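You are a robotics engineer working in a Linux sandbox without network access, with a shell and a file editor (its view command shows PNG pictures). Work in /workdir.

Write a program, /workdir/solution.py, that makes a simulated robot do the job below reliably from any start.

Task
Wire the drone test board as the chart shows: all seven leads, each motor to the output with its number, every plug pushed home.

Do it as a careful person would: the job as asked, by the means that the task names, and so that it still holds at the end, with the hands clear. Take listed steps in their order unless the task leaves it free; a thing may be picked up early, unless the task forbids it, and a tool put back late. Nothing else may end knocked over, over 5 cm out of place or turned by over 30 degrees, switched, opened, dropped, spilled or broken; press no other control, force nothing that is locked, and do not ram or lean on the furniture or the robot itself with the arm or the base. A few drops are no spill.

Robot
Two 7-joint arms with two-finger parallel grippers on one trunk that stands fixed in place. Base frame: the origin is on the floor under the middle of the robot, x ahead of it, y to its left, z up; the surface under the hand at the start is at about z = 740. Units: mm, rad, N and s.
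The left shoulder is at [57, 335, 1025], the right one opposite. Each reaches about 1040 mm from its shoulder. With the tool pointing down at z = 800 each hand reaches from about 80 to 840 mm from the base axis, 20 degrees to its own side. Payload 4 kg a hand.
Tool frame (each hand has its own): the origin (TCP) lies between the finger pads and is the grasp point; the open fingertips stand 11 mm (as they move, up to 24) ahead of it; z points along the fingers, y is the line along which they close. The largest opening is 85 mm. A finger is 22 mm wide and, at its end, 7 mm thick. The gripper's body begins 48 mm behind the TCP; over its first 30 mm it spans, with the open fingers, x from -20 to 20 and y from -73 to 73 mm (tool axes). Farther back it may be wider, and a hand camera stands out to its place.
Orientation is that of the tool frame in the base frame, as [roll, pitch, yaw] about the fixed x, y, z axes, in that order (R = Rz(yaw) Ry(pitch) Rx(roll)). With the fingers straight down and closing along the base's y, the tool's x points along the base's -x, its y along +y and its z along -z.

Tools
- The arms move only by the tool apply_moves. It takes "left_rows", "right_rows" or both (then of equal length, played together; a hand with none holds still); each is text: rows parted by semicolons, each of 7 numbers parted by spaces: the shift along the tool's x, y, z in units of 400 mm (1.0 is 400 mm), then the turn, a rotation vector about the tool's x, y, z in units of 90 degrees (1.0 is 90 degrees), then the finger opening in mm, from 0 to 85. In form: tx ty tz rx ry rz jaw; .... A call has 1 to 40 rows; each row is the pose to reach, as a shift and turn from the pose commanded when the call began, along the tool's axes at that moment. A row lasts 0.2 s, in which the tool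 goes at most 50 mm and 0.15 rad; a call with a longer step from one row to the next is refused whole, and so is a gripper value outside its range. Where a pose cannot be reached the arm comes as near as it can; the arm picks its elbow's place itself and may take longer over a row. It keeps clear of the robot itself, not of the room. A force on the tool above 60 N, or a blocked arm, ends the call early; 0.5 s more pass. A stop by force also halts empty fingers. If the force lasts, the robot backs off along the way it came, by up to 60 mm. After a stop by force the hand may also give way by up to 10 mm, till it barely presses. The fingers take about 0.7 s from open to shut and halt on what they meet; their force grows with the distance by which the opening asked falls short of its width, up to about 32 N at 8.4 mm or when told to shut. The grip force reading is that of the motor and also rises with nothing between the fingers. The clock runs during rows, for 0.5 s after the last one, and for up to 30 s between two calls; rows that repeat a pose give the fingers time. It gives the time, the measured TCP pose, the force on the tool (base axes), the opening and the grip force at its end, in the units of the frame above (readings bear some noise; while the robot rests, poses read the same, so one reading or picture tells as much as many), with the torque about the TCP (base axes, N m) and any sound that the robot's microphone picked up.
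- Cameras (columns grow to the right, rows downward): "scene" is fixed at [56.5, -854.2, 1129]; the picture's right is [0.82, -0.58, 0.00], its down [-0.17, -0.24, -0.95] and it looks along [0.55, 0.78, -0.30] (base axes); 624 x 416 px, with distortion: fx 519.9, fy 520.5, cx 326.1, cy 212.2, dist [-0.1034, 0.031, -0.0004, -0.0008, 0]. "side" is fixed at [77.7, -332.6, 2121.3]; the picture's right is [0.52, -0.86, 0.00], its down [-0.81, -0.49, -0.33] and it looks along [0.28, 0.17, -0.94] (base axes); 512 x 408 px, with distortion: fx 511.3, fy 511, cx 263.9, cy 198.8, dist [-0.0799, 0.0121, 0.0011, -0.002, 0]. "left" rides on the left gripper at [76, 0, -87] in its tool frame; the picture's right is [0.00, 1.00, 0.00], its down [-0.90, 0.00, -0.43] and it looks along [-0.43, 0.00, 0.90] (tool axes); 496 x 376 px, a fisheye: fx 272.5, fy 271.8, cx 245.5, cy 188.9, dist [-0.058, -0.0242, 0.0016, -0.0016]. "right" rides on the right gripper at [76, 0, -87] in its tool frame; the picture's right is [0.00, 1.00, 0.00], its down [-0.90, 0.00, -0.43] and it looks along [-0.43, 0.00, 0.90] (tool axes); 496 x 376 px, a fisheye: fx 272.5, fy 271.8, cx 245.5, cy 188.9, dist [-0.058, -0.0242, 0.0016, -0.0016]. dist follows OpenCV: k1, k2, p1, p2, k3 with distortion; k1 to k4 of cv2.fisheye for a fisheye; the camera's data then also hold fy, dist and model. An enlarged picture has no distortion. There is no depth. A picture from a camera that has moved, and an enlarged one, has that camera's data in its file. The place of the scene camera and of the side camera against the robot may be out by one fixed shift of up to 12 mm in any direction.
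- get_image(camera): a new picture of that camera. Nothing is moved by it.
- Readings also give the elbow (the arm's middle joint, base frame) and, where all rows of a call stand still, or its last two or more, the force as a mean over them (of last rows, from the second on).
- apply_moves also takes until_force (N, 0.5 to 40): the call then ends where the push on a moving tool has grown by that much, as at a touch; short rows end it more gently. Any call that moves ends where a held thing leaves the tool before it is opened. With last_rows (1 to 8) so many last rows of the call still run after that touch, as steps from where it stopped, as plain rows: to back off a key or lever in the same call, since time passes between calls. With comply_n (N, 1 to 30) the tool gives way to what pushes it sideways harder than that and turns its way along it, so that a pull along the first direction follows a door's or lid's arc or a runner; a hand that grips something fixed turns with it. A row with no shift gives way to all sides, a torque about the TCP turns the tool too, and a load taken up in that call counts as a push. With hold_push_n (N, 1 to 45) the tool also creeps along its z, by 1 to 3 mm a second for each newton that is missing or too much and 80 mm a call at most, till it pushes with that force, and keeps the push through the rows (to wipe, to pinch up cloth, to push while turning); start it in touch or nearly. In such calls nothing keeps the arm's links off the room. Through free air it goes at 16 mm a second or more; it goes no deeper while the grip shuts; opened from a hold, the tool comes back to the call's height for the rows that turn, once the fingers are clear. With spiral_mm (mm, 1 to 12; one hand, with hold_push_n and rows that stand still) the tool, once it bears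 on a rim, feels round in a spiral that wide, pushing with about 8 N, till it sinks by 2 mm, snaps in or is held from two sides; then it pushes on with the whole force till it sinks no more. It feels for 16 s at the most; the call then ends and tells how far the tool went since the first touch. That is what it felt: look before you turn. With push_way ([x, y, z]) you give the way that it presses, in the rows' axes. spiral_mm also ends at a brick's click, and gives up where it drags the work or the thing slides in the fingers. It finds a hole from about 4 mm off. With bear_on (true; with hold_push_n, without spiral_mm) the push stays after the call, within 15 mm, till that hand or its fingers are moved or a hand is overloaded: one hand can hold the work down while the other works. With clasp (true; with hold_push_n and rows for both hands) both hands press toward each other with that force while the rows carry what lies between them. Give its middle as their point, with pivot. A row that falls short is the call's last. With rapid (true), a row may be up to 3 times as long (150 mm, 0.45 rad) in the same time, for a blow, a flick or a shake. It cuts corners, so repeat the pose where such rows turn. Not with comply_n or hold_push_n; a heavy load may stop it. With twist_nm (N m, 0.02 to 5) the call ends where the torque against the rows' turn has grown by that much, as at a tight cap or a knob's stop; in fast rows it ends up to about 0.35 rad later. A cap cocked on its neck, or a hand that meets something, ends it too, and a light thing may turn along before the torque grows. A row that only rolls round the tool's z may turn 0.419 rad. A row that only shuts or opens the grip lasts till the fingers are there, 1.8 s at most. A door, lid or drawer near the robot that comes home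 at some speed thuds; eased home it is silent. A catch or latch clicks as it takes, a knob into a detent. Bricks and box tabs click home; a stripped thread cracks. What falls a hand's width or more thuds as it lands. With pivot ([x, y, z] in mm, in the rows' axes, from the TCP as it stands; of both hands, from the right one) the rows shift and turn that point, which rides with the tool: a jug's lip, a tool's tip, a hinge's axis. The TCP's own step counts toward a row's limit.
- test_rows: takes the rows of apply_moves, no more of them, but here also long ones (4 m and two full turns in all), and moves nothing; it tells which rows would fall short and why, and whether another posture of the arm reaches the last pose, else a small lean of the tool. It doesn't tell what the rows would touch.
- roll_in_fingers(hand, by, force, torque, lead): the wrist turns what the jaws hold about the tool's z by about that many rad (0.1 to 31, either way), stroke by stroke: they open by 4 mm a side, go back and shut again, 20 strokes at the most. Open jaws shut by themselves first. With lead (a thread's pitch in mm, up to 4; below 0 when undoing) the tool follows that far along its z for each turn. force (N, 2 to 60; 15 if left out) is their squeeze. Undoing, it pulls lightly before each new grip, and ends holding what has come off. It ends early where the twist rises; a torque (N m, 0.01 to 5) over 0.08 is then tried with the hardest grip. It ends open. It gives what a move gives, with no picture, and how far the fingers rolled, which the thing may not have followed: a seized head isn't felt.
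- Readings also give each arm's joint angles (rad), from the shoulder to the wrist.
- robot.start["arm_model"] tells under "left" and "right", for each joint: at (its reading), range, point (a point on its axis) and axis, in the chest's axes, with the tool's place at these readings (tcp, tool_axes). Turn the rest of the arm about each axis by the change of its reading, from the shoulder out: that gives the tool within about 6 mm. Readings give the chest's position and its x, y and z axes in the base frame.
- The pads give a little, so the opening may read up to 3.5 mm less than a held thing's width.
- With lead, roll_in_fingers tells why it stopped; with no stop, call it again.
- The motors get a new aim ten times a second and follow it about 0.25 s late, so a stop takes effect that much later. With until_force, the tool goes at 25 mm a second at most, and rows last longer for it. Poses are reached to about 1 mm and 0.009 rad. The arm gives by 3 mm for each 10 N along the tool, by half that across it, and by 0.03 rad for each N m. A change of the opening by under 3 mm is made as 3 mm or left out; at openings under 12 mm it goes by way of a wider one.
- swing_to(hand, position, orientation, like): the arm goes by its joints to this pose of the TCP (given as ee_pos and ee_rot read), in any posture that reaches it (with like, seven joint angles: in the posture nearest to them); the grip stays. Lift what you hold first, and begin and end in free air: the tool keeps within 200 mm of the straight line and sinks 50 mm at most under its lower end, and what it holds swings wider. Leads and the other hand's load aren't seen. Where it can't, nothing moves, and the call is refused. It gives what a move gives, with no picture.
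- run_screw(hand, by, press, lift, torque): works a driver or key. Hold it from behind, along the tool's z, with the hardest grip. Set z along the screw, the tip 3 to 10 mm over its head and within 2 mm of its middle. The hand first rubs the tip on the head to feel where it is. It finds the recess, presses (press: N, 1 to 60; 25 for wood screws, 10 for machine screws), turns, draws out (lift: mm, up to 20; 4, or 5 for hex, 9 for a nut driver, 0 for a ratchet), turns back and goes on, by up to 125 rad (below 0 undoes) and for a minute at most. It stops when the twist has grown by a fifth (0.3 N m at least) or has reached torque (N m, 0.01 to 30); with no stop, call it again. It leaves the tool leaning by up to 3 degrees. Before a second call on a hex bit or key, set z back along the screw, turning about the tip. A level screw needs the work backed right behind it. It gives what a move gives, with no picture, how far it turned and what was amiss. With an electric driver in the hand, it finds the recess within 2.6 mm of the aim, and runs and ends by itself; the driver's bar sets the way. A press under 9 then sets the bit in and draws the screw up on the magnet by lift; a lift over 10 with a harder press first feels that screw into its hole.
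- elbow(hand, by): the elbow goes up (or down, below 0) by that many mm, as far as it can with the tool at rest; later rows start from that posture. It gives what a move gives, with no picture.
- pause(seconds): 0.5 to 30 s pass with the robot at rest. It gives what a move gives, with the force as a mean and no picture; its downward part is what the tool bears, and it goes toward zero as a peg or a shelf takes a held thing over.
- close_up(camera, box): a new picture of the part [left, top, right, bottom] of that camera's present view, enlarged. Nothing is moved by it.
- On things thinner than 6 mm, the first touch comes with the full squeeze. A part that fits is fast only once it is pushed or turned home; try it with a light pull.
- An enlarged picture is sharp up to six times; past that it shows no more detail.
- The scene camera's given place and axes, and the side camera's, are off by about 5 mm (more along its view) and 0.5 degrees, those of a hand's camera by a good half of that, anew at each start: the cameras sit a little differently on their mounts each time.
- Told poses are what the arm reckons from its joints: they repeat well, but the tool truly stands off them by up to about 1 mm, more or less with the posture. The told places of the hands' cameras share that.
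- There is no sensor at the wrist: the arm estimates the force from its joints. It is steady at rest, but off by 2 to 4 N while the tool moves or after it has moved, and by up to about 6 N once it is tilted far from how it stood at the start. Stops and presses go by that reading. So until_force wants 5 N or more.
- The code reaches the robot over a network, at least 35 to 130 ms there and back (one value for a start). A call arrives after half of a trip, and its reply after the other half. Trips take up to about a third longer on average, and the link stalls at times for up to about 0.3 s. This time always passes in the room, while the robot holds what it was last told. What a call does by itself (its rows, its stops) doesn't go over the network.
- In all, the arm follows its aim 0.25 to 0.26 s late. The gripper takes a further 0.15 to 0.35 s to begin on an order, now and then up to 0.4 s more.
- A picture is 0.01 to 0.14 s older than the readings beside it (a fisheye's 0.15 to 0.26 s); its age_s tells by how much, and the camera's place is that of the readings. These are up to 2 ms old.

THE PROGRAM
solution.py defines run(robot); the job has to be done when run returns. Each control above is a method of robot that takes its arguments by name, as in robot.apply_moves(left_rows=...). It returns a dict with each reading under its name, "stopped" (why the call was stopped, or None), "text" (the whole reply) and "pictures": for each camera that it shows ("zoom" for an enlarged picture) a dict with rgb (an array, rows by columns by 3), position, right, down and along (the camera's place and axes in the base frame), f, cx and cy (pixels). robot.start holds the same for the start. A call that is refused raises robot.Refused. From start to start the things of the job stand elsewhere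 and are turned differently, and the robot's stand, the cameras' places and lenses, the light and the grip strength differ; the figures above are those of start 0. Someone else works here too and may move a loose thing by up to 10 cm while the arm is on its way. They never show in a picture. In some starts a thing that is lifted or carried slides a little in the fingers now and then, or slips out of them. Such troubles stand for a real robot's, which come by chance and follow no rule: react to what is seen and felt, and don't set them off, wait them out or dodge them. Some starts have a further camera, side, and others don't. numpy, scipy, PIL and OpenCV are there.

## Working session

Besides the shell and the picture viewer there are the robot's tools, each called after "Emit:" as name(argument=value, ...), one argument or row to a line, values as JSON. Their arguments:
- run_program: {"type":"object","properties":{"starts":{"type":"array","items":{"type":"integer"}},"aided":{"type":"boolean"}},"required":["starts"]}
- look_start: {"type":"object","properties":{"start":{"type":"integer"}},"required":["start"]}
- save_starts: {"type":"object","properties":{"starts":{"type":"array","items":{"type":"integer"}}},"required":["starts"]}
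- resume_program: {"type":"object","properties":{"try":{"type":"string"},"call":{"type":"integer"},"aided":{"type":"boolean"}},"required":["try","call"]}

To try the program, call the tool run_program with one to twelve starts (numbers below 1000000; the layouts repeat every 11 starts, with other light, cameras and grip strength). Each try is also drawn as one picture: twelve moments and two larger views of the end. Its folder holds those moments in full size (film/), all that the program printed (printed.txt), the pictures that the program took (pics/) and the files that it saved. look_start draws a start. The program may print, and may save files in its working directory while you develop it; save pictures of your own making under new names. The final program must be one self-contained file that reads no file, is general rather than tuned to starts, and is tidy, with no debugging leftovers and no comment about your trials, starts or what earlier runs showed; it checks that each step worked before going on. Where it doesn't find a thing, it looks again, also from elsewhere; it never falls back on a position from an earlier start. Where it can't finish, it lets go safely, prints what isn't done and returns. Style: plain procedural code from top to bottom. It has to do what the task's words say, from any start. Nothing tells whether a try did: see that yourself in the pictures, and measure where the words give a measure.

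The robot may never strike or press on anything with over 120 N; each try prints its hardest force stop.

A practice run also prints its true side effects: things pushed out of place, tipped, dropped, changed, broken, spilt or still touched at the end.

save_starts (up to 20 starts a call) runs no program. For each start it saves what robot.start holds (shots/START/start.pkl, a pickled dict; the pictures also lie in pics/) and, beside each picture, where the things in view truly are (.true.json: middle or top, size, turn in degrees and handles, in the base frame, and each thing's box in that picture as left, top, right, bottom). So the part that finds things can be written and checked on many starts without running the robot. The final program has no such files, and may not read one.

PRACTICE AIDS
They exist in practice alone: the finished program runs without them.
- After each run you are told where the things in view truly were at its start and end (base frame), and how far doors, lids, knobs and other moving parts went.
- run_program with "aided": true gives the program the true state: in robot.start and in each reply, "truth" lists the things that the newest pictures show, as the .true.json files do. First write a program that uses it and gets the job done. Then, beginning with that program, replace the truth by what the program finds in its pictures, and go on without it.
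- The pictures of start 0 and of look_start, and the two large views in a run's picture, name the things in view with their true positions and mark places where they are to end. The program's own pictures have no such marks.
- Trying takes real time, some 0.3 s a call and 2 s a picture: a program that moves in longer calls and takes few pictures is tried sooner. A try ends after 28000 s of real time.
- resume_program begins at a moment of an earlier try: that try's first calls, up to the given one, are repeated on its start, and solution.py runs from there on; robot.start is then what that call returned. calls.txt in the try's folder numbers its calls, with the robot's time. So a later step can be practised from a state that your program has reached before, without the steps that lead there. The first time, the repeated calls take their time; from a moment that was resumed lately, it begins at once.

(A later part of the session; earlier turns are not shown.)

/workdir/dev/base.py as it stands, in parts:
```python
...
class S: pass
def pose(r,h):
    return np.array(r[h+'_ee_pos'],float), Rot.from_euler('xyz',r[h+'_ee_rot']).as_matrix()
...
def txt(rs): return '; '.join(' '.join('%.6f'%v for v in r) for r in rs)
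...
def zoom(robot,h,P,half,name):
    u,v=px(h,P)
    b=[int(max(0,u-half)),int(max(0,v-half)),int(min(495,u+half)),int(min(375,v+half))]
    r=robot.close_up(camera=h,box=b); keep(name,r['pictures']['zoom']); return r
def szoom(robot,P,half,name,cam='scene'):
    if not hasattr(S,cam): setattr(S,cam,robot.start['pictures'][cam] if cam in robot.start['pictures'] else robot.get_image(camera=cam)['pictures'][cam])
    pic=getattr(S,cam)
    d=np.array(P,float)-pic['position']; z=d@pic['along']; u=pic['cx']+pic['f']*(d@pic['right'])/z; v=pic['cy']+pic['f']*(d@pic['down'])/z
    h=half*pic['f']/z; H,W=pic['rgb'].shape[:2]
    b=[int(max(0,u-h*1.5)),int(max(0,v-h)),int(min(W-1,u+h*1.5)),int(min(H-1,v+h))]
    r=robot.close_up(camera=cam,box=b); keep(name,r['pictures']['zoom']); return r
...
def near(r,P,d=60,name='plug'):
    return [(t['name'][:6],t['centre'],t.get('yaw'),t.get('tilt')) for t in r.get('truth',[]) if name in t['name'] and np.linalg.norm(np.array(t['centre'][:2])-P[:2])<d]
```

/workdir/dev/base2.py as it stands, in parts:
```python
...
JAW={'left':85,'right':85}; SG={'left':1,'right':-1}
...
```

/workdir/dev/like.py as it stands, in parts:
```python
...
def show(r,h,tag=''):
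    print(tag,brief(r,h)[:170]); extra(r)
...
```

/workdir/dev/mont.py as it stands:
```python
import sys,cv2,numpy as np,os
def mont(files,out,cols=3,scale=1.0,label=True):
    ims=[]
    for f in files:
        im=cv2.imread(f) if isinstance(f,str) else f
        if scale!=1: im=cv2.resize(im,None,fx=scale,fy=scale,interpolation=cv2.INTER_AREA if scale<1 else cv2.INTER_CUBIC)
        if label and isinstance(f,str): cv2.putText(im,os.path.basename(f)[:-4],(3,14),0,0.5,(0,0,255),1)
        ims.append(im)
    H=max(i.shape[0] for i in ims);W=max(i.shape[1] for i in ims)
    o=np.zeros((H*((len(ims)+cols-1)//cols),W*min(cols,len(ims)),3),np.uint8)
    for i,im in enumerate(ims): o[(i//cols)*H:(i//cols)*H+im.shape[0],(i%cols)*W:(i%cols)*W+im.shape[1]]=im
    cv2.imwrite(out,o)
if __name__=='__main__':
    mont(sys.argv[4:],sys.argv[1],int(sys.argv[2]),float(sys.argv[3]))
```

View /workdir/v/t1.png

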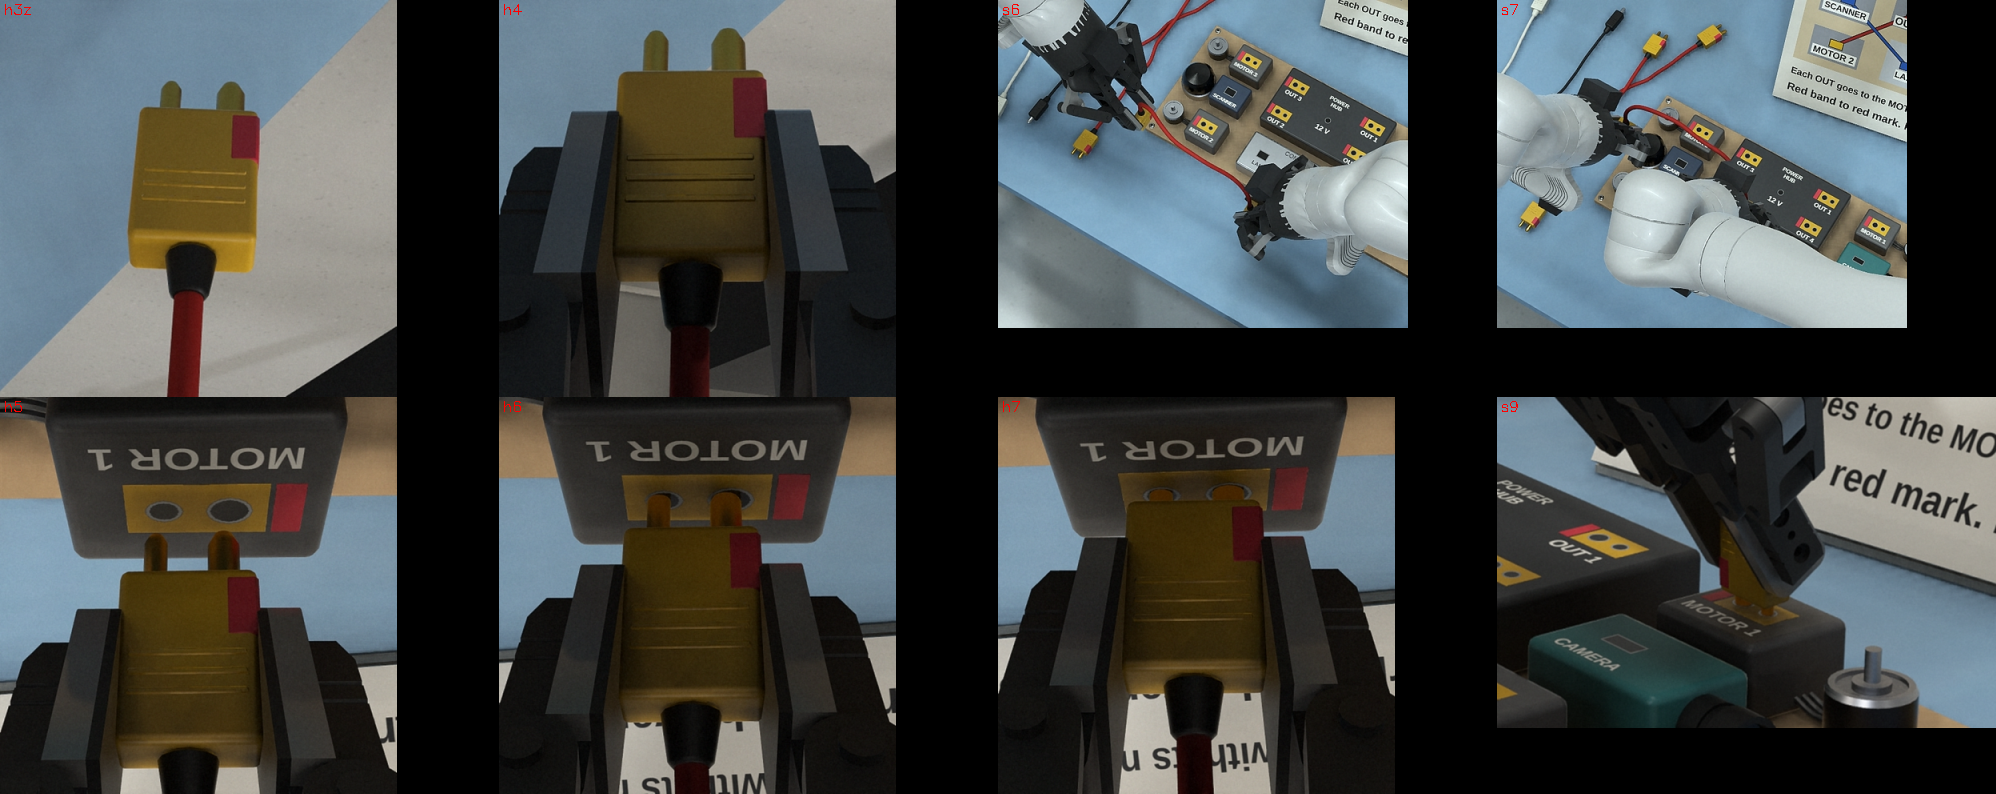

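```bash
cd /workdir; ls; ls dev runs; cat dev/base.py dev/base2.py dev/like.py
```

```text
dev
pics
runs
shots
solution.py
start0
v
dev:
base.py
base2.py
dims.py
exp7.py
kin.py
like.py
mont.py
survey.py
tri.py

runs:
002_start0
003_start0
004_start0
005_start0
006_start0
007_start0
008_start0
009_start0
import numpy as np, cv2, pickle, time
from scipy.spatial.transform import Rotation as Rot

class S: pass
def pose(r,h):
    return np.array(r[h+'_ee_pos'],float), Rot.from_euler('xyz',r[h+'_ee_rot']).as_matrix()
def down(yaw=0.0,tilt=0.0):
    # yaw 0: start orientation; tilt about tool y
    return Rot.from_euler('z',yaw).as_matrix()@np.diag([-1.,1,-1])@Rot.from_euler('y',tilt).as_matrix()
def rows(p0,R0,p1,R1,jaw,step=45,rstep=0.14,extra=0):
    d=R0.T@(np.array(p1,float)-p0); rv=Rot.from_matrix(R0.T@R1).as_rotvec()
    n=max(1,int(np.ceil(max(np.linalg.norm(d)/step,np.linalg.norm(rv)/rstep))))
    return [np.r_[d*min(i,n)/n/400,rv*min(i,n)/n/(np.pi/2),jaw] for i in range(1,n+1+extra)]
def txt(rs): return '; '.join(' '.join('%.6f'%v for v in r) for r in rs)
def go(robot,h,p,R,jaw,step=45,extra=0,**kw):
    p0,R0=pose(S.r,h)
    S.r=robot.apply_moves(**{h+'_rows':txt(rows(p0,R0,p,R,jaw,step,extra=extra))},**kw)
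    return S.r
def brief(r,h):
    return 't=%.1f %s p=%s rot=%s F=%s T=%s w=%.1f gf=%.1f stop=%s'%(r['t'],h,r[h+'_ee_pos'],r[h+'_ee_rot'],r[h+'_force'],r[h+'_wrist_torque'],r[h+'_gripper_width'],r[h+'_finger_force'],r['stopped'])
def keep(name,pic):
    pickle.dump(dict(pic),open(name+'.pkl','wb')); cv2.imwrite(name+'.png',pic['rgb'][:,:,::-1])
def cam_now(robot,h):
    pic=dict(robot.start['pictures'][h]) if h in robot.start['pictures'] else None
    return pic
CAMP=np.array([76,0,-87.]); CAMR=np.array([[0,1,0],[-.9023,0,-.4311],[-.4311,0,.9023]])
def px(h,P):
    p,R=pose(S.r,h); v=CAMR@(R.T@(np.array(P,float)-p)-CAMP)
    r=np.hypot(v[0],v[1]); th=np.arctan2(r,v[2]); td=th*(1-.058*th**2-.0242*th**4+.0016*th**6-.0016*th**8)
    return np.array([245.5+272.5*td*v[0]/r,188.9+271.8*td*v[1]/r])
def zoom(robot,h,P,half,name):
    u,v=px(h,P)
    b=[int(max(0,u-half)),int(max(0,v-half)),int(min(495,u+half)),int(min(375,v+half))]
    r=robot.close_up(camera=h,box=b); keep(name,r['pictures']['zoom']); return r
def szoom(robot,P,half,name,cam='scene'):
    if not hasattr(S,cam): setattr(S,cam,robot.start['pictures'][cam] if cam in robot.start['pictures'] else robot.get_image(camera=cam)['pictures'][cam])
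    pic=getattr(S,cam)
    d=np.array(P,float)-pic['position']; z=d@pic['along']; u=pic['cx']+pic['f']*(d@pic['right'])/z; v=pic['cy']+pic['f']*(d@pic['down'])/z
    h=half*pic['f']/z; H,W=pic['rgb'].shape[:2]
    b=[int(max(0,u-h*1.5)),int(max(0,v-h)),int(min(W-1,u+h*1.5)),int(min(H-1,v+h))]
    r=robot.close_up(camera=cam,box=b); keep(name,r['pictures']['zoom']); return r
def jaw(robot,h,w):
    S.r=robot.apply_moves(**{h+'_rows':'0 0 0 0 0 0 %f'%w}); return S.r
def near(r,P,d=60,name='plug'):
    return [(t['name'][:6],t['centre'],t.get('yaw'),t.get('tilt')) for t in r.get('truth',[]) if name in t['name'] and np.linalg.norm(np.array(t['centre'][:2])-P[:2])<d]
def rot(ax,a): return Rot.from_rotvec(np.array(ax,float)*a).as_matrix()
def Rx(a): return rot([1,0,0],a)
def Ry(a): return rot([0,1,0],a)
def Rz(a): return rot([0,0,1],a)
D=np.diag([-1.,1,-1]); rad=np.radians; PHI=rad(32)
JAW={'left':85,'right':85}; SG={'left':1,'right':-1}
def mv(robot,step=35,rstep=0.13,hold=0,opts={},**tg):
    seg={}; n=1
    for h,(p1,R1) in tg.items():
        p0,R0=pose(S.r,h); d=R0.T@(np.array(p1,float)-p0); rv=Rot.from_matrix(R0.T@R1).as_rotvec(); seg[h]=(d,rv)
        n=max(n,int(np.ceil(max(np.linalg.norm(d)/step,np.linalg.norm(rv)/rstep))))
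    S.r=robot.apply_moves(**{h+'_rows':txt([np.r_[d*min(i,n)/n/400,rv*min(i,n)/n/(np.pi/2),JAW[h]] for i in range(1,n+1+hold)]) for h,(d,rv) in seg.items()},**opts)
    for h,(p1,R1) in tg.items():
        p0,R0=pose(S.r,h); e=np.linalg.norm(p0-p1); er=np.linalg.norm(Rot.from_matrix(R0.T@R1).as_rotvec())
        print('mv t=%.1f %s %s err %.1f %.3f q=%s elb=%s F=%s w=%.1f'%(S.r['t'],h[0],np.round(p0),e,er,np.round(S.r[h+'_joint angles'],1),S.r[h+'_elbow'],S.r[h+'_force'],S.r[h+'_gripper_width']))
    extra(S.r)
    return S.r
def extra(r):
    for l in r['text'].split('\n'):
        if not l.startswith(('t:','left_','right_','chest','left joints allow','right joints allow')): print('   >>',l)
def grip(robot,h,w):
    JAW[h]=w; r=jaw(robot,h,w); print('grip',h,r[h+'_gripper_width'],r[h+'_finger_force']); extra(r); return r
def tool_for(o,Rp,phi=PHI):
    R=Rp@Ry(-phi); return np.array(o,float)-19*Rp[:,2]-13*R[:,2],R
def hanging(robot,h,name):
    r=robot.pause(seconds=2.5); r=robot.get_image(camera='side'); T=[t for t in r['truth'] if 'plug' in t['name'] and 770<t['centre'][2]<900]
    r=robot.get_image(camera=h); keep(name,r['pictures'][h]); T+=[t for t in r['truth'] if 'plug' in t['name'] and 770<t['centre'][2]<900]
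    T.sort(key=lambda t:t['centre'][0]); print(T[0]); return np.array(T[0]['centre'])
LIKE=dict(left=[-0.72,0.86,-1.55,1.8,-2.27,-1.41,-1.01],right=[-0.72,0.86,-1.55,1.8,-2.27,-1.41,-1.01])
def show(r,h,tag=''):
    print(tag,brief(r,h)[:170]); extra(r)
def push(robot,h,way,n,**kw):
    p,R=pose(S.r,h)
    S.r=robot.apply_moves(**{h+'_rows':txt([[0,0,0,0,0,0,JAW[h]]]*n)},push_way=list(map(float,R.T@np.array(way))),**kw); return S.r
```

```bash
cd /workdir; cat dev/exp7.py; echo ------; cat dev/kin.py; echo -----; cat runs/009_start0/calls.txt | tail -30; tail -30 runs/009_start0/printed.txt
```

```text
import numpy as np, cv2, pickle, time
from scipy.spatial.transform import Rotation as Rot

class S: pass
def pose(r,h):
    return np.array(r[h+'_ee_pos'],float), Rot.from_euler('xyz',r[h+'_ee_rot']).as_matrix()
def down(yaw=0.0,tilt=0.0):
    # yaw 0: start orientation; tilt about tool y
    return Rot.from_euler('z',yaw).as_matrix()@np.diag([-1.,1,-1])@Rot.from_euler('y',tilt).as_matrix()
def rows(p0,R0,p1,R1,jaw,step=45,rstep=0.14,extra=0):
    d=R0.T@(np.array(p1,float)-p0); rv=Rot.from_matrix(R0.T@R1).as_rotvec()
    n=max(1,int(np.ceil(max(np.linalg.norm(d)/step,np.linalg.norm(rv)/rstep))))
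    return [np.r_[d*min(i,n)/n/400,rv*min(i,n)/n/(np.pi/2),jaw] for i in range(1,n+1+extra)]
def txt(rs): return '; '.join(' '.join('%.6f'%v for v in r) for r in rs)
def go(robot,h,p,R,jaw,step=45,extra=0,**kw):
    p0,R0=pose(S.r,h)
    S.r=robot.apply_moves(**{h+'_rows':txt(rows(p0,R0,p,R,jaw,step,extra=extra))},**kw)
    return S.r
def brief(r,h):
    return 't=%.1f %s p=%s rot=%s F=%s T=%s w=%.1f gf=%.1f stop=%s'%(r['t'],h,r[h+'_ee_pos'],r[h+'_ee_rot'],r[h+'_force'],r[h+'_wrist_torque'],r[h+'_gripper_width'],r[h+'_finger_force'],r['stopped'])
def keep(name,pic):
    pickle.dump(dict(pic),open(name+'.pkl','wb')); cv2.imwrite(name+'.png',pic['rgb'][:,:,::-1])
def cam_now(robot,h):
    pic=dict(robot.start['pictures'][h]) if h in robot.start['pictures'] else None
    return pic
CAMP=np.array([76,0,-87.]); CAMR=np.array([[0,1,0],[-.9023,0,-.4311],[-.4311,0,.9023]])
def px(h,P):
    p,R=pose(S.r,h); v=CAMR@(R.T@(np.array(P,float)-p)-CAMP)
    r=np.hypot(v[0],v[1]); th=np.arctan2(r,v[2]); td=th*(1-.058*th**2-.0242*th**4+.0016*th**6-.0016*th**8)
    return np.array([245.5+272.5*td*v[0]/r,188.9+271.8*td*v[1]/r])
def zoom(robot,h,P,half,name):
    u,v=px(h,P)
    b=[int(max(0,u-half)),int(max(0,v-half)),int(min(495,u+half)),int(min(375,v+half))]
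    r=robot.close_up(camera=h,box=b); keep(name,r['pictures']['zoom']); return r
def szoom(robot,P,half,name,cam='scene'):
    if not hasattr(S,cam): setattr(S,cam,robot.start['pictures'][cam] if cam in robot.start['pictures'] else robot.get_image(camera=cam)['pictures'][cam])
    pic=getattr(S,cam)
    d=np.array(P,float)-pic['position']; z=d@pic['along']; u=pic['cx']+pic['f']*(d@pic['right'])/z; v=pic['cy']+pic['f']*(d@pic['down'])/z
    h=half*pic['f']/z; H,W=pic['rgb'].shape[:2]
    b=[int(max(0,u-h*1.5)),int(max(0,v-h)),int(min(W-1,u+h*1.5)),int(min(H-1,v+h))]
    r=robot.close_up(camera=cam,box=b); keep(name,r['pictures']['zoom']); return r
def jaw(robot,h,w):
    S.r=robot.apply_moves(**{h+'_rows':'0 0 0 0 0 0 %f'%w}); return S.r
def near(r,P,d=60,name='plug'):
    return [(t['name'][:6],t['centre'],t.get('yaw'),t.get('tilt')) for t in r.get('truth',[]) if name in t['name'] and np.linalg.norm(np.array(t['centre'][:2])-P[:2])<d]
def rot(ax,a): return Rot.from_rotvec(np.array(ax,float)*a).as_matrix()
def Rx(a): return rot([1,0,0],a)
def Ry(a): return rot([0,1,0],a)
def Rz(a): return rot([0,0,1],a)
D=np.diag([-1.,1,-1]); rad=np.radians; PHI=rad(32)
JAW={'left':85,'right':85}; SG={'left':1,'right':-1}
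def mv(robot,step=35,rstep=0.13,hold=0,opts={},**tg):
    seg={}; n=1
    for h,(p1,R1) in tg.items():
        p0,R0=pose(S.r,h); d=R0.T@(np.array(p1,float)-p0); rv=Rot.from_matrix(R0.T@R1).as_rotvec(); seg[h]=(d,rv)
        n=max(n,int(np.ceil(max(np.linalg.norm(d)/step,np.linalg.norm(rv)/rstep))))
    S.r=robot.apply_moves(**{h+'_rows':txt([np.r_[d*min(i,n)/n/400,rv*min(i,n)/n/(np.pi/2),JAW[h]] for i in range(1,n+1+hold)]) for h,(d,rv) in seg.items()},**opts)
    for h,(p1,R1) in tg.items():
        p0,R0=pose(S.r,h); e=np.linalg.norm(p0-p1); er=np.linalg.norm(Rot.from_matrix(R0.T@R1).as_rotvec())
        print('mv t=%.1f %s %s err %.1f %.3f q=%s elb=%s F=%s w=%.1f'%(S.r['t'],h[0],np.round(p0),e,er,np.round(S.r[h+'_joint angles'],1),S.r[h+'_elbow'],S.r[h+'_force'],S.r[h+'_gripper_width']))
    extra(S.r)
    return S.r
def extra(r):
    for l in r['text'].split('\n'):
        if not l.startswith(('t:','left_','right_','chest','left joints allow','right joints allow')): print('   >>',l)
def grip(robot,h,w):
    JAW[h]=w; r=jaw(robot,h,w); print('grip',h,r[h+'_gripper_width'],r[h+'_finger_force']); extra(r); return r
def tool_for(o,Rp,phi=PHI):
    R=Rp@Ry(-phi); return np.array(o,float)-19*Rp[:,2]-13*R[:,2],R
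def hanging(robot,h,name):
    r=robot.pause(seconds=2.5); r=robot.get_image(camera='side'); T=[t for t in r['truth'] if 'plug' in t['name'] and 770<t['centre'][2]<900]
    r=robot.get_image(camera=h); keep(name,r['pictures'][h]); T+=[t for t in r['truth'] if 'plug' in t['name'] and 770<t['centre'][2]<900]
    T.sort(key=lambda t:t['centre'][0]); print(T[0]); return np.array(T[0]['centre'])
LIKE=dict(left=[-0.72,0.86,-1.55,1.8,-2.27,-1.41,-1.01],right=[-0.72,0.86,-1.55,1.8,-2.27,-1.41,-1.01])
def show(r,h,tag=''):
    print(tag,brief(r,h)[:170]); extra(r)
def push(robot,h,way,n,**kw):
    p,R=pose(S.r,h)
    S.r=robot.apply_moves(**{h+'_rows':txt([[0,0,0,0,0,0,JAW[h]]]*n)},push_way=list(map(float,R.T@np.array(way))),**kw); return S.r
def run(robot):
    S.r=robot.start
    for h in ('left','right'):
        S.r=robot.swing_to(hand=h,position=[450,SG[h]*280,950],orientation=[np.pi,0,np.pi],like=LIKE[h])
    A,B='right','left'
    JAW[A]=38
    mv(robot,**{A:([440,-327,800],D)}); mv(robot,**{A:([440,-327,765],D)}); grip(robot,A,0)
    mv(robot,**{A:([520,-327,950],D)}); mv(robot,**{A:([520,-327,1080],D)})
    RB=Rz(-SG[B]*rad(90))@D; RA=Rz(-SG[A]*rad(90))@D
    JAW[B]=60
    p,R=tool_for([450,20,815],RB)
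    mv(robot,**{A:([450,SG[A]*70,1080],RA),B:(p-70*R[:,2],R)})
    c=hanging(robot,B,'h1')
    p,R=tool_for(c-[0,0,13],RB)
    mv(robot,**{B:(p-30*R[:,2],R)}); mv(robot,**{B:(p,R)},step=15); grip(robot,B,0)
    be=-SG[B]*rad(30); d=np.array([np.cos(be),np.sin(be),0]); RH=rot(np.cross([0,0,1],d),rad(80))@RA@Ry(np.pi)
    o=np.array([450,SG[A]*20,828])+62*d+[0,0,248]+13*RH[:,2]
    pH,RH=tool_for(o,RH); p0,R0=pose(S.r,B); Rm=R0@Rot.from_rotvec(0.5*Rot.from_matrix(R0.T@RH).as_rotvec()).as_matrix()
    mv(robot,**{A:([450,SG[A]*170,960],RA),B:((pH+p0)/2+[20,0,0],Rm)})
    mv(robot,**{A:([450,SG[A]*150,890],RA),B:(pH,RH)})
    szoom(robot,[460,0,950],200,'s1','side')
    grip(robot,A,60)
    p,R=tool_for([450,-20,815],RA)
    mv(robot,**{A:([450,SG[A]*190,930],RA)})
    mv(robot,**{A:(p-90*R[:,2],R)})
    for i in range(3): c=hanging(robot,A,'h3')
    p,R=tool_for(c-[0,0,13],RA)
    mv(robot,**{A:(p-30*R[:,2],R)}); mv(robot,**{A:(p,R)},step=15); grip(robot,A,0)
    zoom(robot,A,c,55,'h4')
    mv(robot,**{B:tool_for(c+[30,SG[B]*165,60],D)})
    mv(robot,**{A:tool_for(c+[30,0,20],D)})
    szoom(robot,[460,0,950],220,'s7','side')
    so=np.array([657,-178.5,776])
    mv(robot,right=tool_for(so+[0,0,50],D),left=tool_for(so+[0,165,70],D))
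    mv(robot,right=tool_for(so+[0,0,15],D))
    szoom(robot,[640,-120,830],100,'s8'); zoom(robot,'right',so+[0,0,15],60,'h5')
    h='right'
    r=mv(robot,step=2,opts=dict(until_force=6),right=tool_for(so+[0,0,-2],D)); show(r,h)
    zoom(robot,'right',so+[0,0,15],60,'h6')
    r=push(robot,h,[0,0,-1],3,hold_push_n=25,spiral_mm=4); show(r,h)
    zoom(robot,'right',so+[0,0,15],60,'h7'); r=szoom(robot,so+[0,0,20],50,'s9'); print(near(r,so))
------
import numpy as np,pickle
from scipy.spatial.transform import Rotation as Rot
d=pickle.load(open('/workdir/shots/0/start.pkl','rb')); AM=d['arm_model']; CH=np.array(d['chest position'])
def rot(ax,a):
    K=np.array([[0,-ax[2],ax[1]],[ax[2],0,-ax[0]],[-ax[1],ax[0],0]]); return np.eye(3)+np.sin(a)*K+(1-np.cos(a))*K@K
def Rx(a): return rot([1,0,0],a)
def Ry(a): return rot([0,1,0],a)
def Rz(a): return rot([0,0,1],a)
def fk(h,q):
    m=AM[h]; R=np.eye(3); t=np.zeros(3); P=[];A=[]
    for i in range(7):
        ax=np.array(m['axis'][i]); ax/=np.linalg.norm(ax); p=np.array(m['point'][i])
        P.append(R@p+t+CH); A.append(R@ax)
        r=rot(ax,q[i]-m['at'][i]); t=t+R@(p-r@p); R=R@r
    return R@np.array(m['tcp'])+t+CH, R@np.array(m['tool_axes']).T, np.array(P), np.array(A)
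def elbow_for(h,p,R,sw):
    s=np.array([60,335 if h=='left' else -335,1025.]); w=p-309.5*R[:,2]; L=np.linalg.norm(w-s); n=(w-s)/L
    a=(420.8**2-314.3**2+L*L)/(2*L)
    if abs(a)>420.8: return None
    up=np.array([0,0,1.])-n*n[2]; up/=np.linalg.norm(up); out=np.cross(up,n)*(1 if h=='left' else -1)
    return s+a*n+np.sqrt(420.8**2-a*a)*(up*np.cos(sw)+out*np.sin(sw))
def ik(h,p,R,sw,q0=None):
    p=np.array(p,float); e=elbow_for(h,p,R,sw)
    if e is None: return None
    q=np.array(AM[h]['at'] if q0 is None else q0,float)
    for it in range(200):
        p1,R1,P,A=fk(h,q)
        J=np.vstack([np.cross(A,p1-P).T,300*A.T,0.05*np.c_[np.cross(A[:3],P[3]-P[:3]).T,np.zeros((3,4))]])
        err=np.r_[p-p1,300*Rot.from_matrix(R@R1.T).as_rotvec(),0.05*(e-P[3])]
        dq=np.linalg.solve(J.T@J+20*np.eye(7),J.T@err); dq*=min(1,0.3/np.abs(dq).max()); q+=dq
        if np.abs(dq).max()<1e-4: break
    if q[5]<0: q[4]+=np.pi;q[5]*=-1;q[6]+=np.pi
    return (q+np.pi)%(2*np.pi)-np.pi
def flip(q):
    q=q.copy(); q[4]+=np.pi;q[5]*=-1;q[6]+=np.pi; return (q+np.pi)%(2*np.pi)-np.pi
D=np.diag([-1.,1,-1]); rad=np.radians
if __name__=='__main__':
    np.set_printoptions(precision=2,suppress=True,linewidth=150)
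    phi=rad(32)
    def show(name,h,p,R):
        print(name,h,p,' | '.join('%d: %s'%(s,(lambda q:'--' if q is None else np.array2string(flip(q)[3:]))(ik(h,p,R,rad(s)))) for s in (30,55,80)))
    for h,sg in (('left',1),('right',-1)):
        for y in (260,0,-350):
            show('taker',h,[480,y,830],Rz(-sg*rad(90))@D@Ry(-phi))
            for psi in (60,90):
                show('holdG%d'%psi,h,[550,y,1070],Ry(-rad(psi))@Rz(-sg*rad(90))@D@Ry(-phi))
            show('holdR',h,[480,y+sg*70,1085],Rz(-sg*rad(90))@D)
        for p in ([645,-107,810],[540,-52,810],[645,75,810],[540,250,810]) if h=='left' else ([645,-180,810],[540,-180,810],[645,0,810],[540,-350,810]):
            show('ins',h,p,D@Ry(-phi))
        for p in ([420,sg*200,765],[420,sg*420,765],[780,sg*300,765]):
            show('pick',h,p,D)
-----
16 45.2 s apply_moves
17 45.3 s close_up
18 46.5 s apply_moves
19 47.5 s apply_moves
20 49.0 s apply_moves
21 59.6 s pause
22 62.7 s pause
23 62.7 s get_image
24 62.8 s get_image
25 64.4 s apply_moves
26 64.4 s close_up
27 65.2 s apply_moves
28 66.4 s apply_moves
29 68.0 s apply_moves
30 68.0 s close_up
31 71.8 s apply_moves
32 71.8 s get_image
33 71.9 s close_up
34 75.1 s apply_moves
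35 75.2 s close_up
36 77.5 s apply_moves
37 79.2 s apply_moves
38 79.3 s get_image
39 79.4 s close_up
40 79.5 s close_up
41 81.5 s apply_moves
42 81.7 s close_up
43 92.8 s apply_moves
44 92.8 s close_up
45 92.9 s close_up
{'name': 'yellow power plug', 'centre': [426.0, -31.0, 828.0], 'size': [21.0, 11.0, 46.0], 'yaw': -150.0, 'tilt': 4, 'foot_top_z': [804.0, 852.0]}
mv t=64.4 r [445. -64. 896.] err 0.7 0.003 q=[-0.4  1.4 -1.8  1.6 -2.1 -1.4  0.8] elb=[439.0, -501.1, 1093.0] F=[2.5, 0.0, 0.7] w=59.9
mv t=65.2 r [437. -51. 871.] err 0.7 0.007 q=[-0.4  1.4 -1.7  1.7 -2.1 -1.3  0.8] elb=[443.9, -493.1, 1082.1] F=[3.0, -0.2, 0.2] w=59.9
mv t=66.4 r [430. -37. 845.] err 0.4 0.005 q=[-0.3  1.5 -1.7  1.7 -2.1 -1.3  0.8] elb=[449.1, -484.8, 1070.0] F=[2.2, -0.2, 0.8] w=59.9
grip right 21.3 31.7
mv t=71.8 l [480. 126. 910.] err 1.2 0.007 q=[-0.7  1.3 -1.7  1.8 -2.1 -1.1  0.4] elb=[367.9, 584.0, 1159.0] F=[-0.6, -0.1, -0.4] w=21.3
mv t=71.8 r [460. -52. 860.] err 0.4 0.004 q=[-0.5  1.4 -1.6  1.9 -1.9 -1.   0.2] elb=[419.0, -527.0, 1119.9] F=[2.6, 1.1, -0.6] w=21.3
mv t=75.1 l [553. 121. 910.] err 0.8 0.004 q=[ 0.   0.6 -0.8  2.  -1.8 -0.7 -1.7] elb=[284.1, 332.1, 1381.0] F=[-0.7, -0.8, -0.9] w=21.3
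mv t=75.1 r [552. -46. 890.] err 1.0 0.003 q=[ 0.   0.9 -1.2  1.8 -1.6 -1.2 -1.8] elb=[387.9, -329.1, 1288.9] F=[-0.3, 1.3, -1.5] w=21.3
mv t=77.5 r [ 651. -177.  856.] err 1.4 0.002 q=[-0.3  1.  -1.1  1.8 -1.5 -1.  -1.5] elb=[391.0, -441.9, 1260.1] F=[0.7, 2.2, -0.8] w=21.3
mv t=77.5 l [651. -13. 876.] err 0.7 0.006 q=[ 0.3  0.9 -0.7  1.4 -1.9 -0.9 -1.5] elb=[376.0, 237.9, 1287.0] F=[-1.1, -0.5, -1.5] w=21.3
mv t=79.2 r [ 651. -180.  822.] err 1.9 0.003 q=[-0.3  1.  -1.1  1.8 -1.4 -1.  -1.6] elb=[405.0, -441.0, 1239.0] F=[-0.9, 1.2, -0.2] w=21.3
[('yellow', [657.0, -179.0, 804.0], 92.0, 3)]
mv t=81.5 r [ 651. -179.  815.] err 11.3 0.010 q=[-0.3  1.1 -1.1  1.8 -1.3 -1.  -1.7] elb=[408.1, -437.2, 1236.0] F=[0.3, 1.4, 0.6] w=21.3
   >> stopped in row 7 (right hand): the force on the tool changed by as much as was asked; the commanded pose now lies on the row's line, as far along as the tool got
 t=92.8 right p=[650.3, -178.5, 810.9] rot=[3.122, 0.595, 3.108] F=[1.5, 1.6, -0.2] T=[0.13, 0.14, -0.11] w=21.3 gf=32.0 stop=stopped in row 3 (right hand): it sank and be
   >> the right tool went since the first touch: [-1.2, 0.3, -4.4]
   >> stopped in row 3 (right hand): it sank and bears again, or is held from two sides; the commanded pose is now the measured one
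[('yellow', [657.0, -178.0, 794.0], 90.0, 5)]
```

```bash
cd /workdir; cat dev/base.py dev/base2.py dev/like.py > solution.py; cat >> solution.py <<'EOF'
def run(robot):
    S.r=robot.pause(seconds=0.5); JAW['left']=JAW['right']=0
    h='right'; so=np.array([657,-178.5,776]); show(S.r,h)
    p,R=pose(S.r,h)
    for i in range(1,9):
        p0,R0=pose(S.r,h)
        d=R0.T@np.array([0,0,-2.0])
        S.r=robot.apply_moves(right_rows=txt([np.r_[d/400,0,0,0,0]]*3)); show(S.r,h,'step%d'%i)
        if S.r['right_force'][2]>36: break
    zoom(robot,'right',so+[0,0,15],60,'h7'); r=szoom(robot,so+[0,0,20],50,'s9'); print(near(r,so))
    for i in range(1,9):
        p0,R0=pose(S.r,h)
        d=R0.T@np.array([0,0,2.0])
        S.r=robot.apply_moves(right_rows=txt([np.r_[d/400,0,0,0,0]]*3)); show(S.r,h,'up%d'%i)
    for i in range(1,9):
        p0,R0=pose(S.r,h)
        d=R0.T@np.array([0,0,2.0])
        S.r=robot.apply_moves(right_rows=txt([np.r_[d/400,0,0,0,0]]*3)); show(S.r,h,'up%d'%i)
    zoom(robot,'right',so+[0,0,15],60,'h8'); r=szoom(robot,so+[0,0,20],50,'s10'); print(near(r,so))
EOF
```

```text
(no output)
```

Emit:
resume_program(
  try="009_start0",
  call=45,
  aided=true,
)

```text
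start 0: the program ran to its end; ended at 123 s after 30 calls; force stops 0; side effects: ib power four a is still touched; ib power four b is still touched; picture: runs/010_start0/film.png
truly, at the start (base frame, mm): red power lead middle [605.0, 208.0, 745.0]; yellow power plug middle [461.0, 210.0, 745.0], turned -92.0 degrees; yellow power plug middle [749.0, 210.0, 746.0], turned -89.0 degrees; red power lead middle [558.0, -275.0, 743.0]; yellow power plug middle [414.0, -281.0, 745.0], turned -88.0 degrees; yellow power plug middle [702.0, -269.0, 745.0], turned -88.0 degrees; red power lead middle [666.0, 209.0, 743.0]; yellow power plug middle [533.0, 262.0, 745.0], turned -111.0 degrees; yellow power plug middle [799.0, 154.0, 745.0], turned -112.0 degrees; red power lead middle [583.0, -324.0, 743.0]; yellow power plug middle [439.0, -327.0, 745.0], turned -89.0 degrees; yellow power plug middle [727.0, -322.0, 745.0], turned -89.0 degrees; black barrel lead middle [611.0, 283.0, 743.0]; black barrel plug middle [467.0, 290.0, 745.0], turned -92.0 degrees; black barrel plug middle [755.0, 277.0, 745.0], turned -92.0 degrees; blue network lead middle [625.0, -417.0, 744.0]
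truly, at the end (base frame, mm): red power lead middle [605.0, 208.0, 745.0]; yellow power plug middle [461.0, 210.0, 745.0], turned -92.0 degrees; yellow power plug middle [749.0, 210.0, 746.0], turned -89.0 degrees; red power lead middle [558.0, -275.0, 743.0]; yellow power plug middle [414.0, -281.0, 745.0], turned -88.0 degrees; yellow power plug middle [702.0, -269.0, 745.0], turned -88.0 degrees; red power lead middle [666.0, 209.0, 743.0]; yellow power plug middle [533.0, 262.0, 745.0], turned -111.0 degrees; yellow power plug middle [799.0, 154.0, 745.0], turned -112.0 degrees; red power lead middle [660.0, -103.0, 896.0]; yellow power plug middle [657.0, -178.0, 809.0], turned 90.0 degrees; yellow power plug middle [663.0, -14.0, 856.0], turned 90.0 degrees; black barrel lead middle [611.0, 283.0, 743.0]; black barrel plug middle [467.0, 290.0, 745.0], turned -92.0 degrees; black barrel plug middle [755.0, 277.0, 745.0], turned -92.0 degrees; blue network lead middle [625.0, -417.0, 744.0]
.5, 810.9] rot=[3.124, 0.604, 3.112] F=[-8.4, -2.2, 22.2] T=[0.01, 0.3, -0.11] w=21.3 gf=31.9 stop=None
step8 t=103.5 right p=[650.2, -178.2, 810.6] rot=[3.13, 0.606, 3.114] F=[-10.0, -3.2, 25.2] T=[-0.08, 0.31, -0.08] w=21.3 gf=32.2 stop=None
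[('yellow', [657.0, -178.0, 793.0], 90.0, 5)]
up1 t=105.0 right p=[650.5, -178.2, 810.6] rot=[3.128, 0.607, 3.114] F=[-6.8, -2.6, 21.8] T=[-0.03, 0.24, -0.04] w=21.3 gf=32.1 stop=None
up2 t=106.1 right p=[650.6, -178.2, 810.6] rot=[3.126, 0.604, 3.114] F=[-7.0, -1.6, 19.2] T=[-0.04, 0.27, -0.06] w=21.3 gf=32.0 stop=None
up3 t=107.3 right p=[650.6, -178.2, 810.6] rot=[3.126, 0.604, 3.114] F=[-4.6, -1.6, 15.7] T=[-0.02, 0.23, -0.04] w=21.3 gf=31.8 stop=None
up4 t=108.5 right p=[650.7, -178.2, 810.6] rot=[3.124, 0.602, 3.114] F=[-3.5, -1.1, 12.6] T=[0.01, 0.19, -0.03] w=21.3 gf=31.7 stop=None
up5 t=109.6 right p=[650.8, -178.3, 810.7] rot=[3.124, 0.6, 3.112] F=[-2.2, -0.6, 9.6] T=[0.02, 0.21, -0.03] w=21.3 gf=31.6 stop=None
up6 t=110.8 right p=[650.8, -178.3, 810.7] rot=[3.124, 0.599, 3.112] F=[-1.1, -0.1, 6.5] T=[0.07, 0.16, -0.02] w=21.3 gf=31.4 stop=None
up7 t=112.0 right p=[650.9, -178.3, 810.7] rot=[3.123, 0.597, 3.112] F=[0.1, 0.4, 3.4] T=[0.08, 0.15, -0.03] w=21.3 gf=31.3 stop=None
up8 t=113.1 right p=[650.9, -178.4, 810.7] rot=[3.122, 0.595, 3.112] F=[1.2, 1.0, 0.3] T=[0.1, 0.13, -0.02] w=21.3 gf=31.8 stop=None
up1 t=114.3 right p=[651.0, -178.4, 810.7] rot=[3.121, 0.594, 3.112] F=[1.4, 1.2, -5.0] T=[0.13, 0.15, -0.01] w=21.3 gf=32.0 stop=None
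up2 t=115.5 right p=[652.2, -177.8, 818.7] rot=[3.121, 0.602, 3.109] F=[2.0, 0.9, 0.3] T=[0.08, 0.21, -0.26] w=21.3 gf=32.2 stop=None
up3 t=117.4 right p=[650.6, -178.8, 816.2] rot=[3.12, 0.595, 3.108] F=[1.8, 1.4, -1.4] T=[-0.02, 0.14, -0.08] w=21.3 gf=31.4 stop=None
up4 t=118.5 right p=[650.4, -178.8, 817.6] rot=[3.121, 0.597, 3.108] F=[1.4, 1.3, -1.6] T=[0.04, 0.12, -0.12] w=21.3 gf=31.9 stop=None
up5 t=119.7 right p=[650.5, -178.5, 820.0] rot=[3.121, 0.597, 3.108] F=[1.6, 1.2, -2.2] T=[0.01, 0.13, -0.21] w=21.3 gf=31.4 stop=None
up6 t=120.9 right p=[650.5, -178.6, 822.2] rot=[3.121, 0.597, 3.108] F=[1.6, 0.9, -1.9] T=[0.1, 0.1, -0.16] w=21.3 gf=31.6 stop=None
up7 t=122.0 right p=[650.5, -178.7, 824.1] rot=[3.121, 0.597, 3.108] F=[1.3, 1.0, -2.3] T=[0.02, 0.0, -0.19] w=21.3 gf=32.5 stop=None
up8 t=123.2 right p=[650.2, -178.5, 826.0] rot=[3.121, 0.597, 3.108] F=[1.3, 0.9, -2.2] T=[0.04, 0.03, -0.24] w=21.3 gf=31.9 stop=None
[('yellow', [657.0, -178.0, 809.0], 90.0, 4)]
```

```bash
cd /workdir; head -14 runs/010_start0/printed.txt; ls runs/010_start0; python3 dev/mont.py v/a.png 2 1 runs/010_start0/h7.png runs/010_start0/s9.png
```

```text
 t=94.0 right p=[650.3, -178.6, 811.1] rot=[3.122, 0.595, 3.108] F=[1.2, 1.2, 0.1] T=[0.1, 0.14, -0.09] w=21.3 gf=31.7 stop=None
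step1 t=95.2 right p=[650.3, -178.6, 811.1] rot=[3.122, 0.595, 3.108] F=[0.1, 0.7, 3.4] T=[0.11, 0.19, -0.09] w=21.3 gf=31.6 stop=None
step2 t=96.3 right p=[650.2, -178.6, 811.1] rot=[3.122, 0.597, 3.108] F=[-1.3, 0.1, 6.5] T=[0.09, 0.2, -0.08] w=21.3 gf=31.5 stop=None
step3 t=97.5 right p=[650.2, -178.6, 811.0] rot=[3.122, 0.599, 3.108] F=[-2.3, -0.4, 9.7] T=[0.08, 0.24, -0.08] w=21.3 gf=31.9 stop=None
step4 t=98.7 right p=[650.1, -178.6, 811.0] rot=[3.123, 0.6, 3.11] F=[-3.7, -0.9, 12.8] T=[0.06, 0.25, -0.1] w=21.3 gf=31.6 stop=None
step5 t=99.8 right p=[650.1, -178.5, 811.0] rot=[3.123, 0.6, 3.11] F=[-6.2, -1.2, 16.0] T=[0.05, 0.25, -0.1] w=21.3 gf=31.5 stop=None
step6 t=101.1 right p=[650.1, -178.5, 811.0] rot=[3.126, 0.602, 3.11] F=[-8.5, -2.6, 19.7] T=[0.0, 0.29, -0.1] w=21.3 gf=31.8 stop=None
step7 t=102.3 right p=[650.0, -178.5, 810.9] rot=[3.124, 0.604, 3.112] F=[-8.4, -2.2, 22.2] T=[0.01, 0.3, -0.11] w=21.3 gf=31.9 stop=None
step8 t=103.5 right p=[650.2, -178.2, 810.6] rot=[3.13, 0.606, 3.114] F=[-10.0, -3.2, 25.2] T=[-0.08, 0.31, -0.08] w=21.3 gf=32.2 stop=None
[('yellow', [657.0, -178.0, 793.0], 90.0, 5)]
up1 t=105.0 right p=[650.5, -178.2, 810.6] rot=[3.128, 0.607, 3.114] F=[-6.8, -2.6, 21.8] T=[-0.03, 0.24, -0.04] w=21.3 gf=32.1 stop=None
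up2 t=106.1 right p=[650.6, -178.2, 810.6] rot=[3.126, 0.604, 3.114] F=[-7.0, -1.6, 19.2] T=[-0.04, 0.27, -0.06] w=21.3 gf=32.0 stop=None
up3 t=107.3 right p=[650.6, -178.2, 810.6] rot=[3.126, 0.604, 3.114] F=[-4.6, -1.6, 15.7] T=[-0.02, 0.23, -0.04] w=21.3 gf=31.8 stop=None
up4 t=108.5 right p=[650.7, -178.2, 810.6] rot=[3.124, 0.602, 3.114] F=[-3.5, -1.1, 12.6] T=[0.01, 0.19, -0.03] w=21.3 gf=31.7 stop=None
calls.txt
film
film.png
h7.pkl
h7.png
h8.pkl
h8.png
pics
printed.txt
s10.pkl
s10.png
s9.pkl
s9.png
solution.py
```

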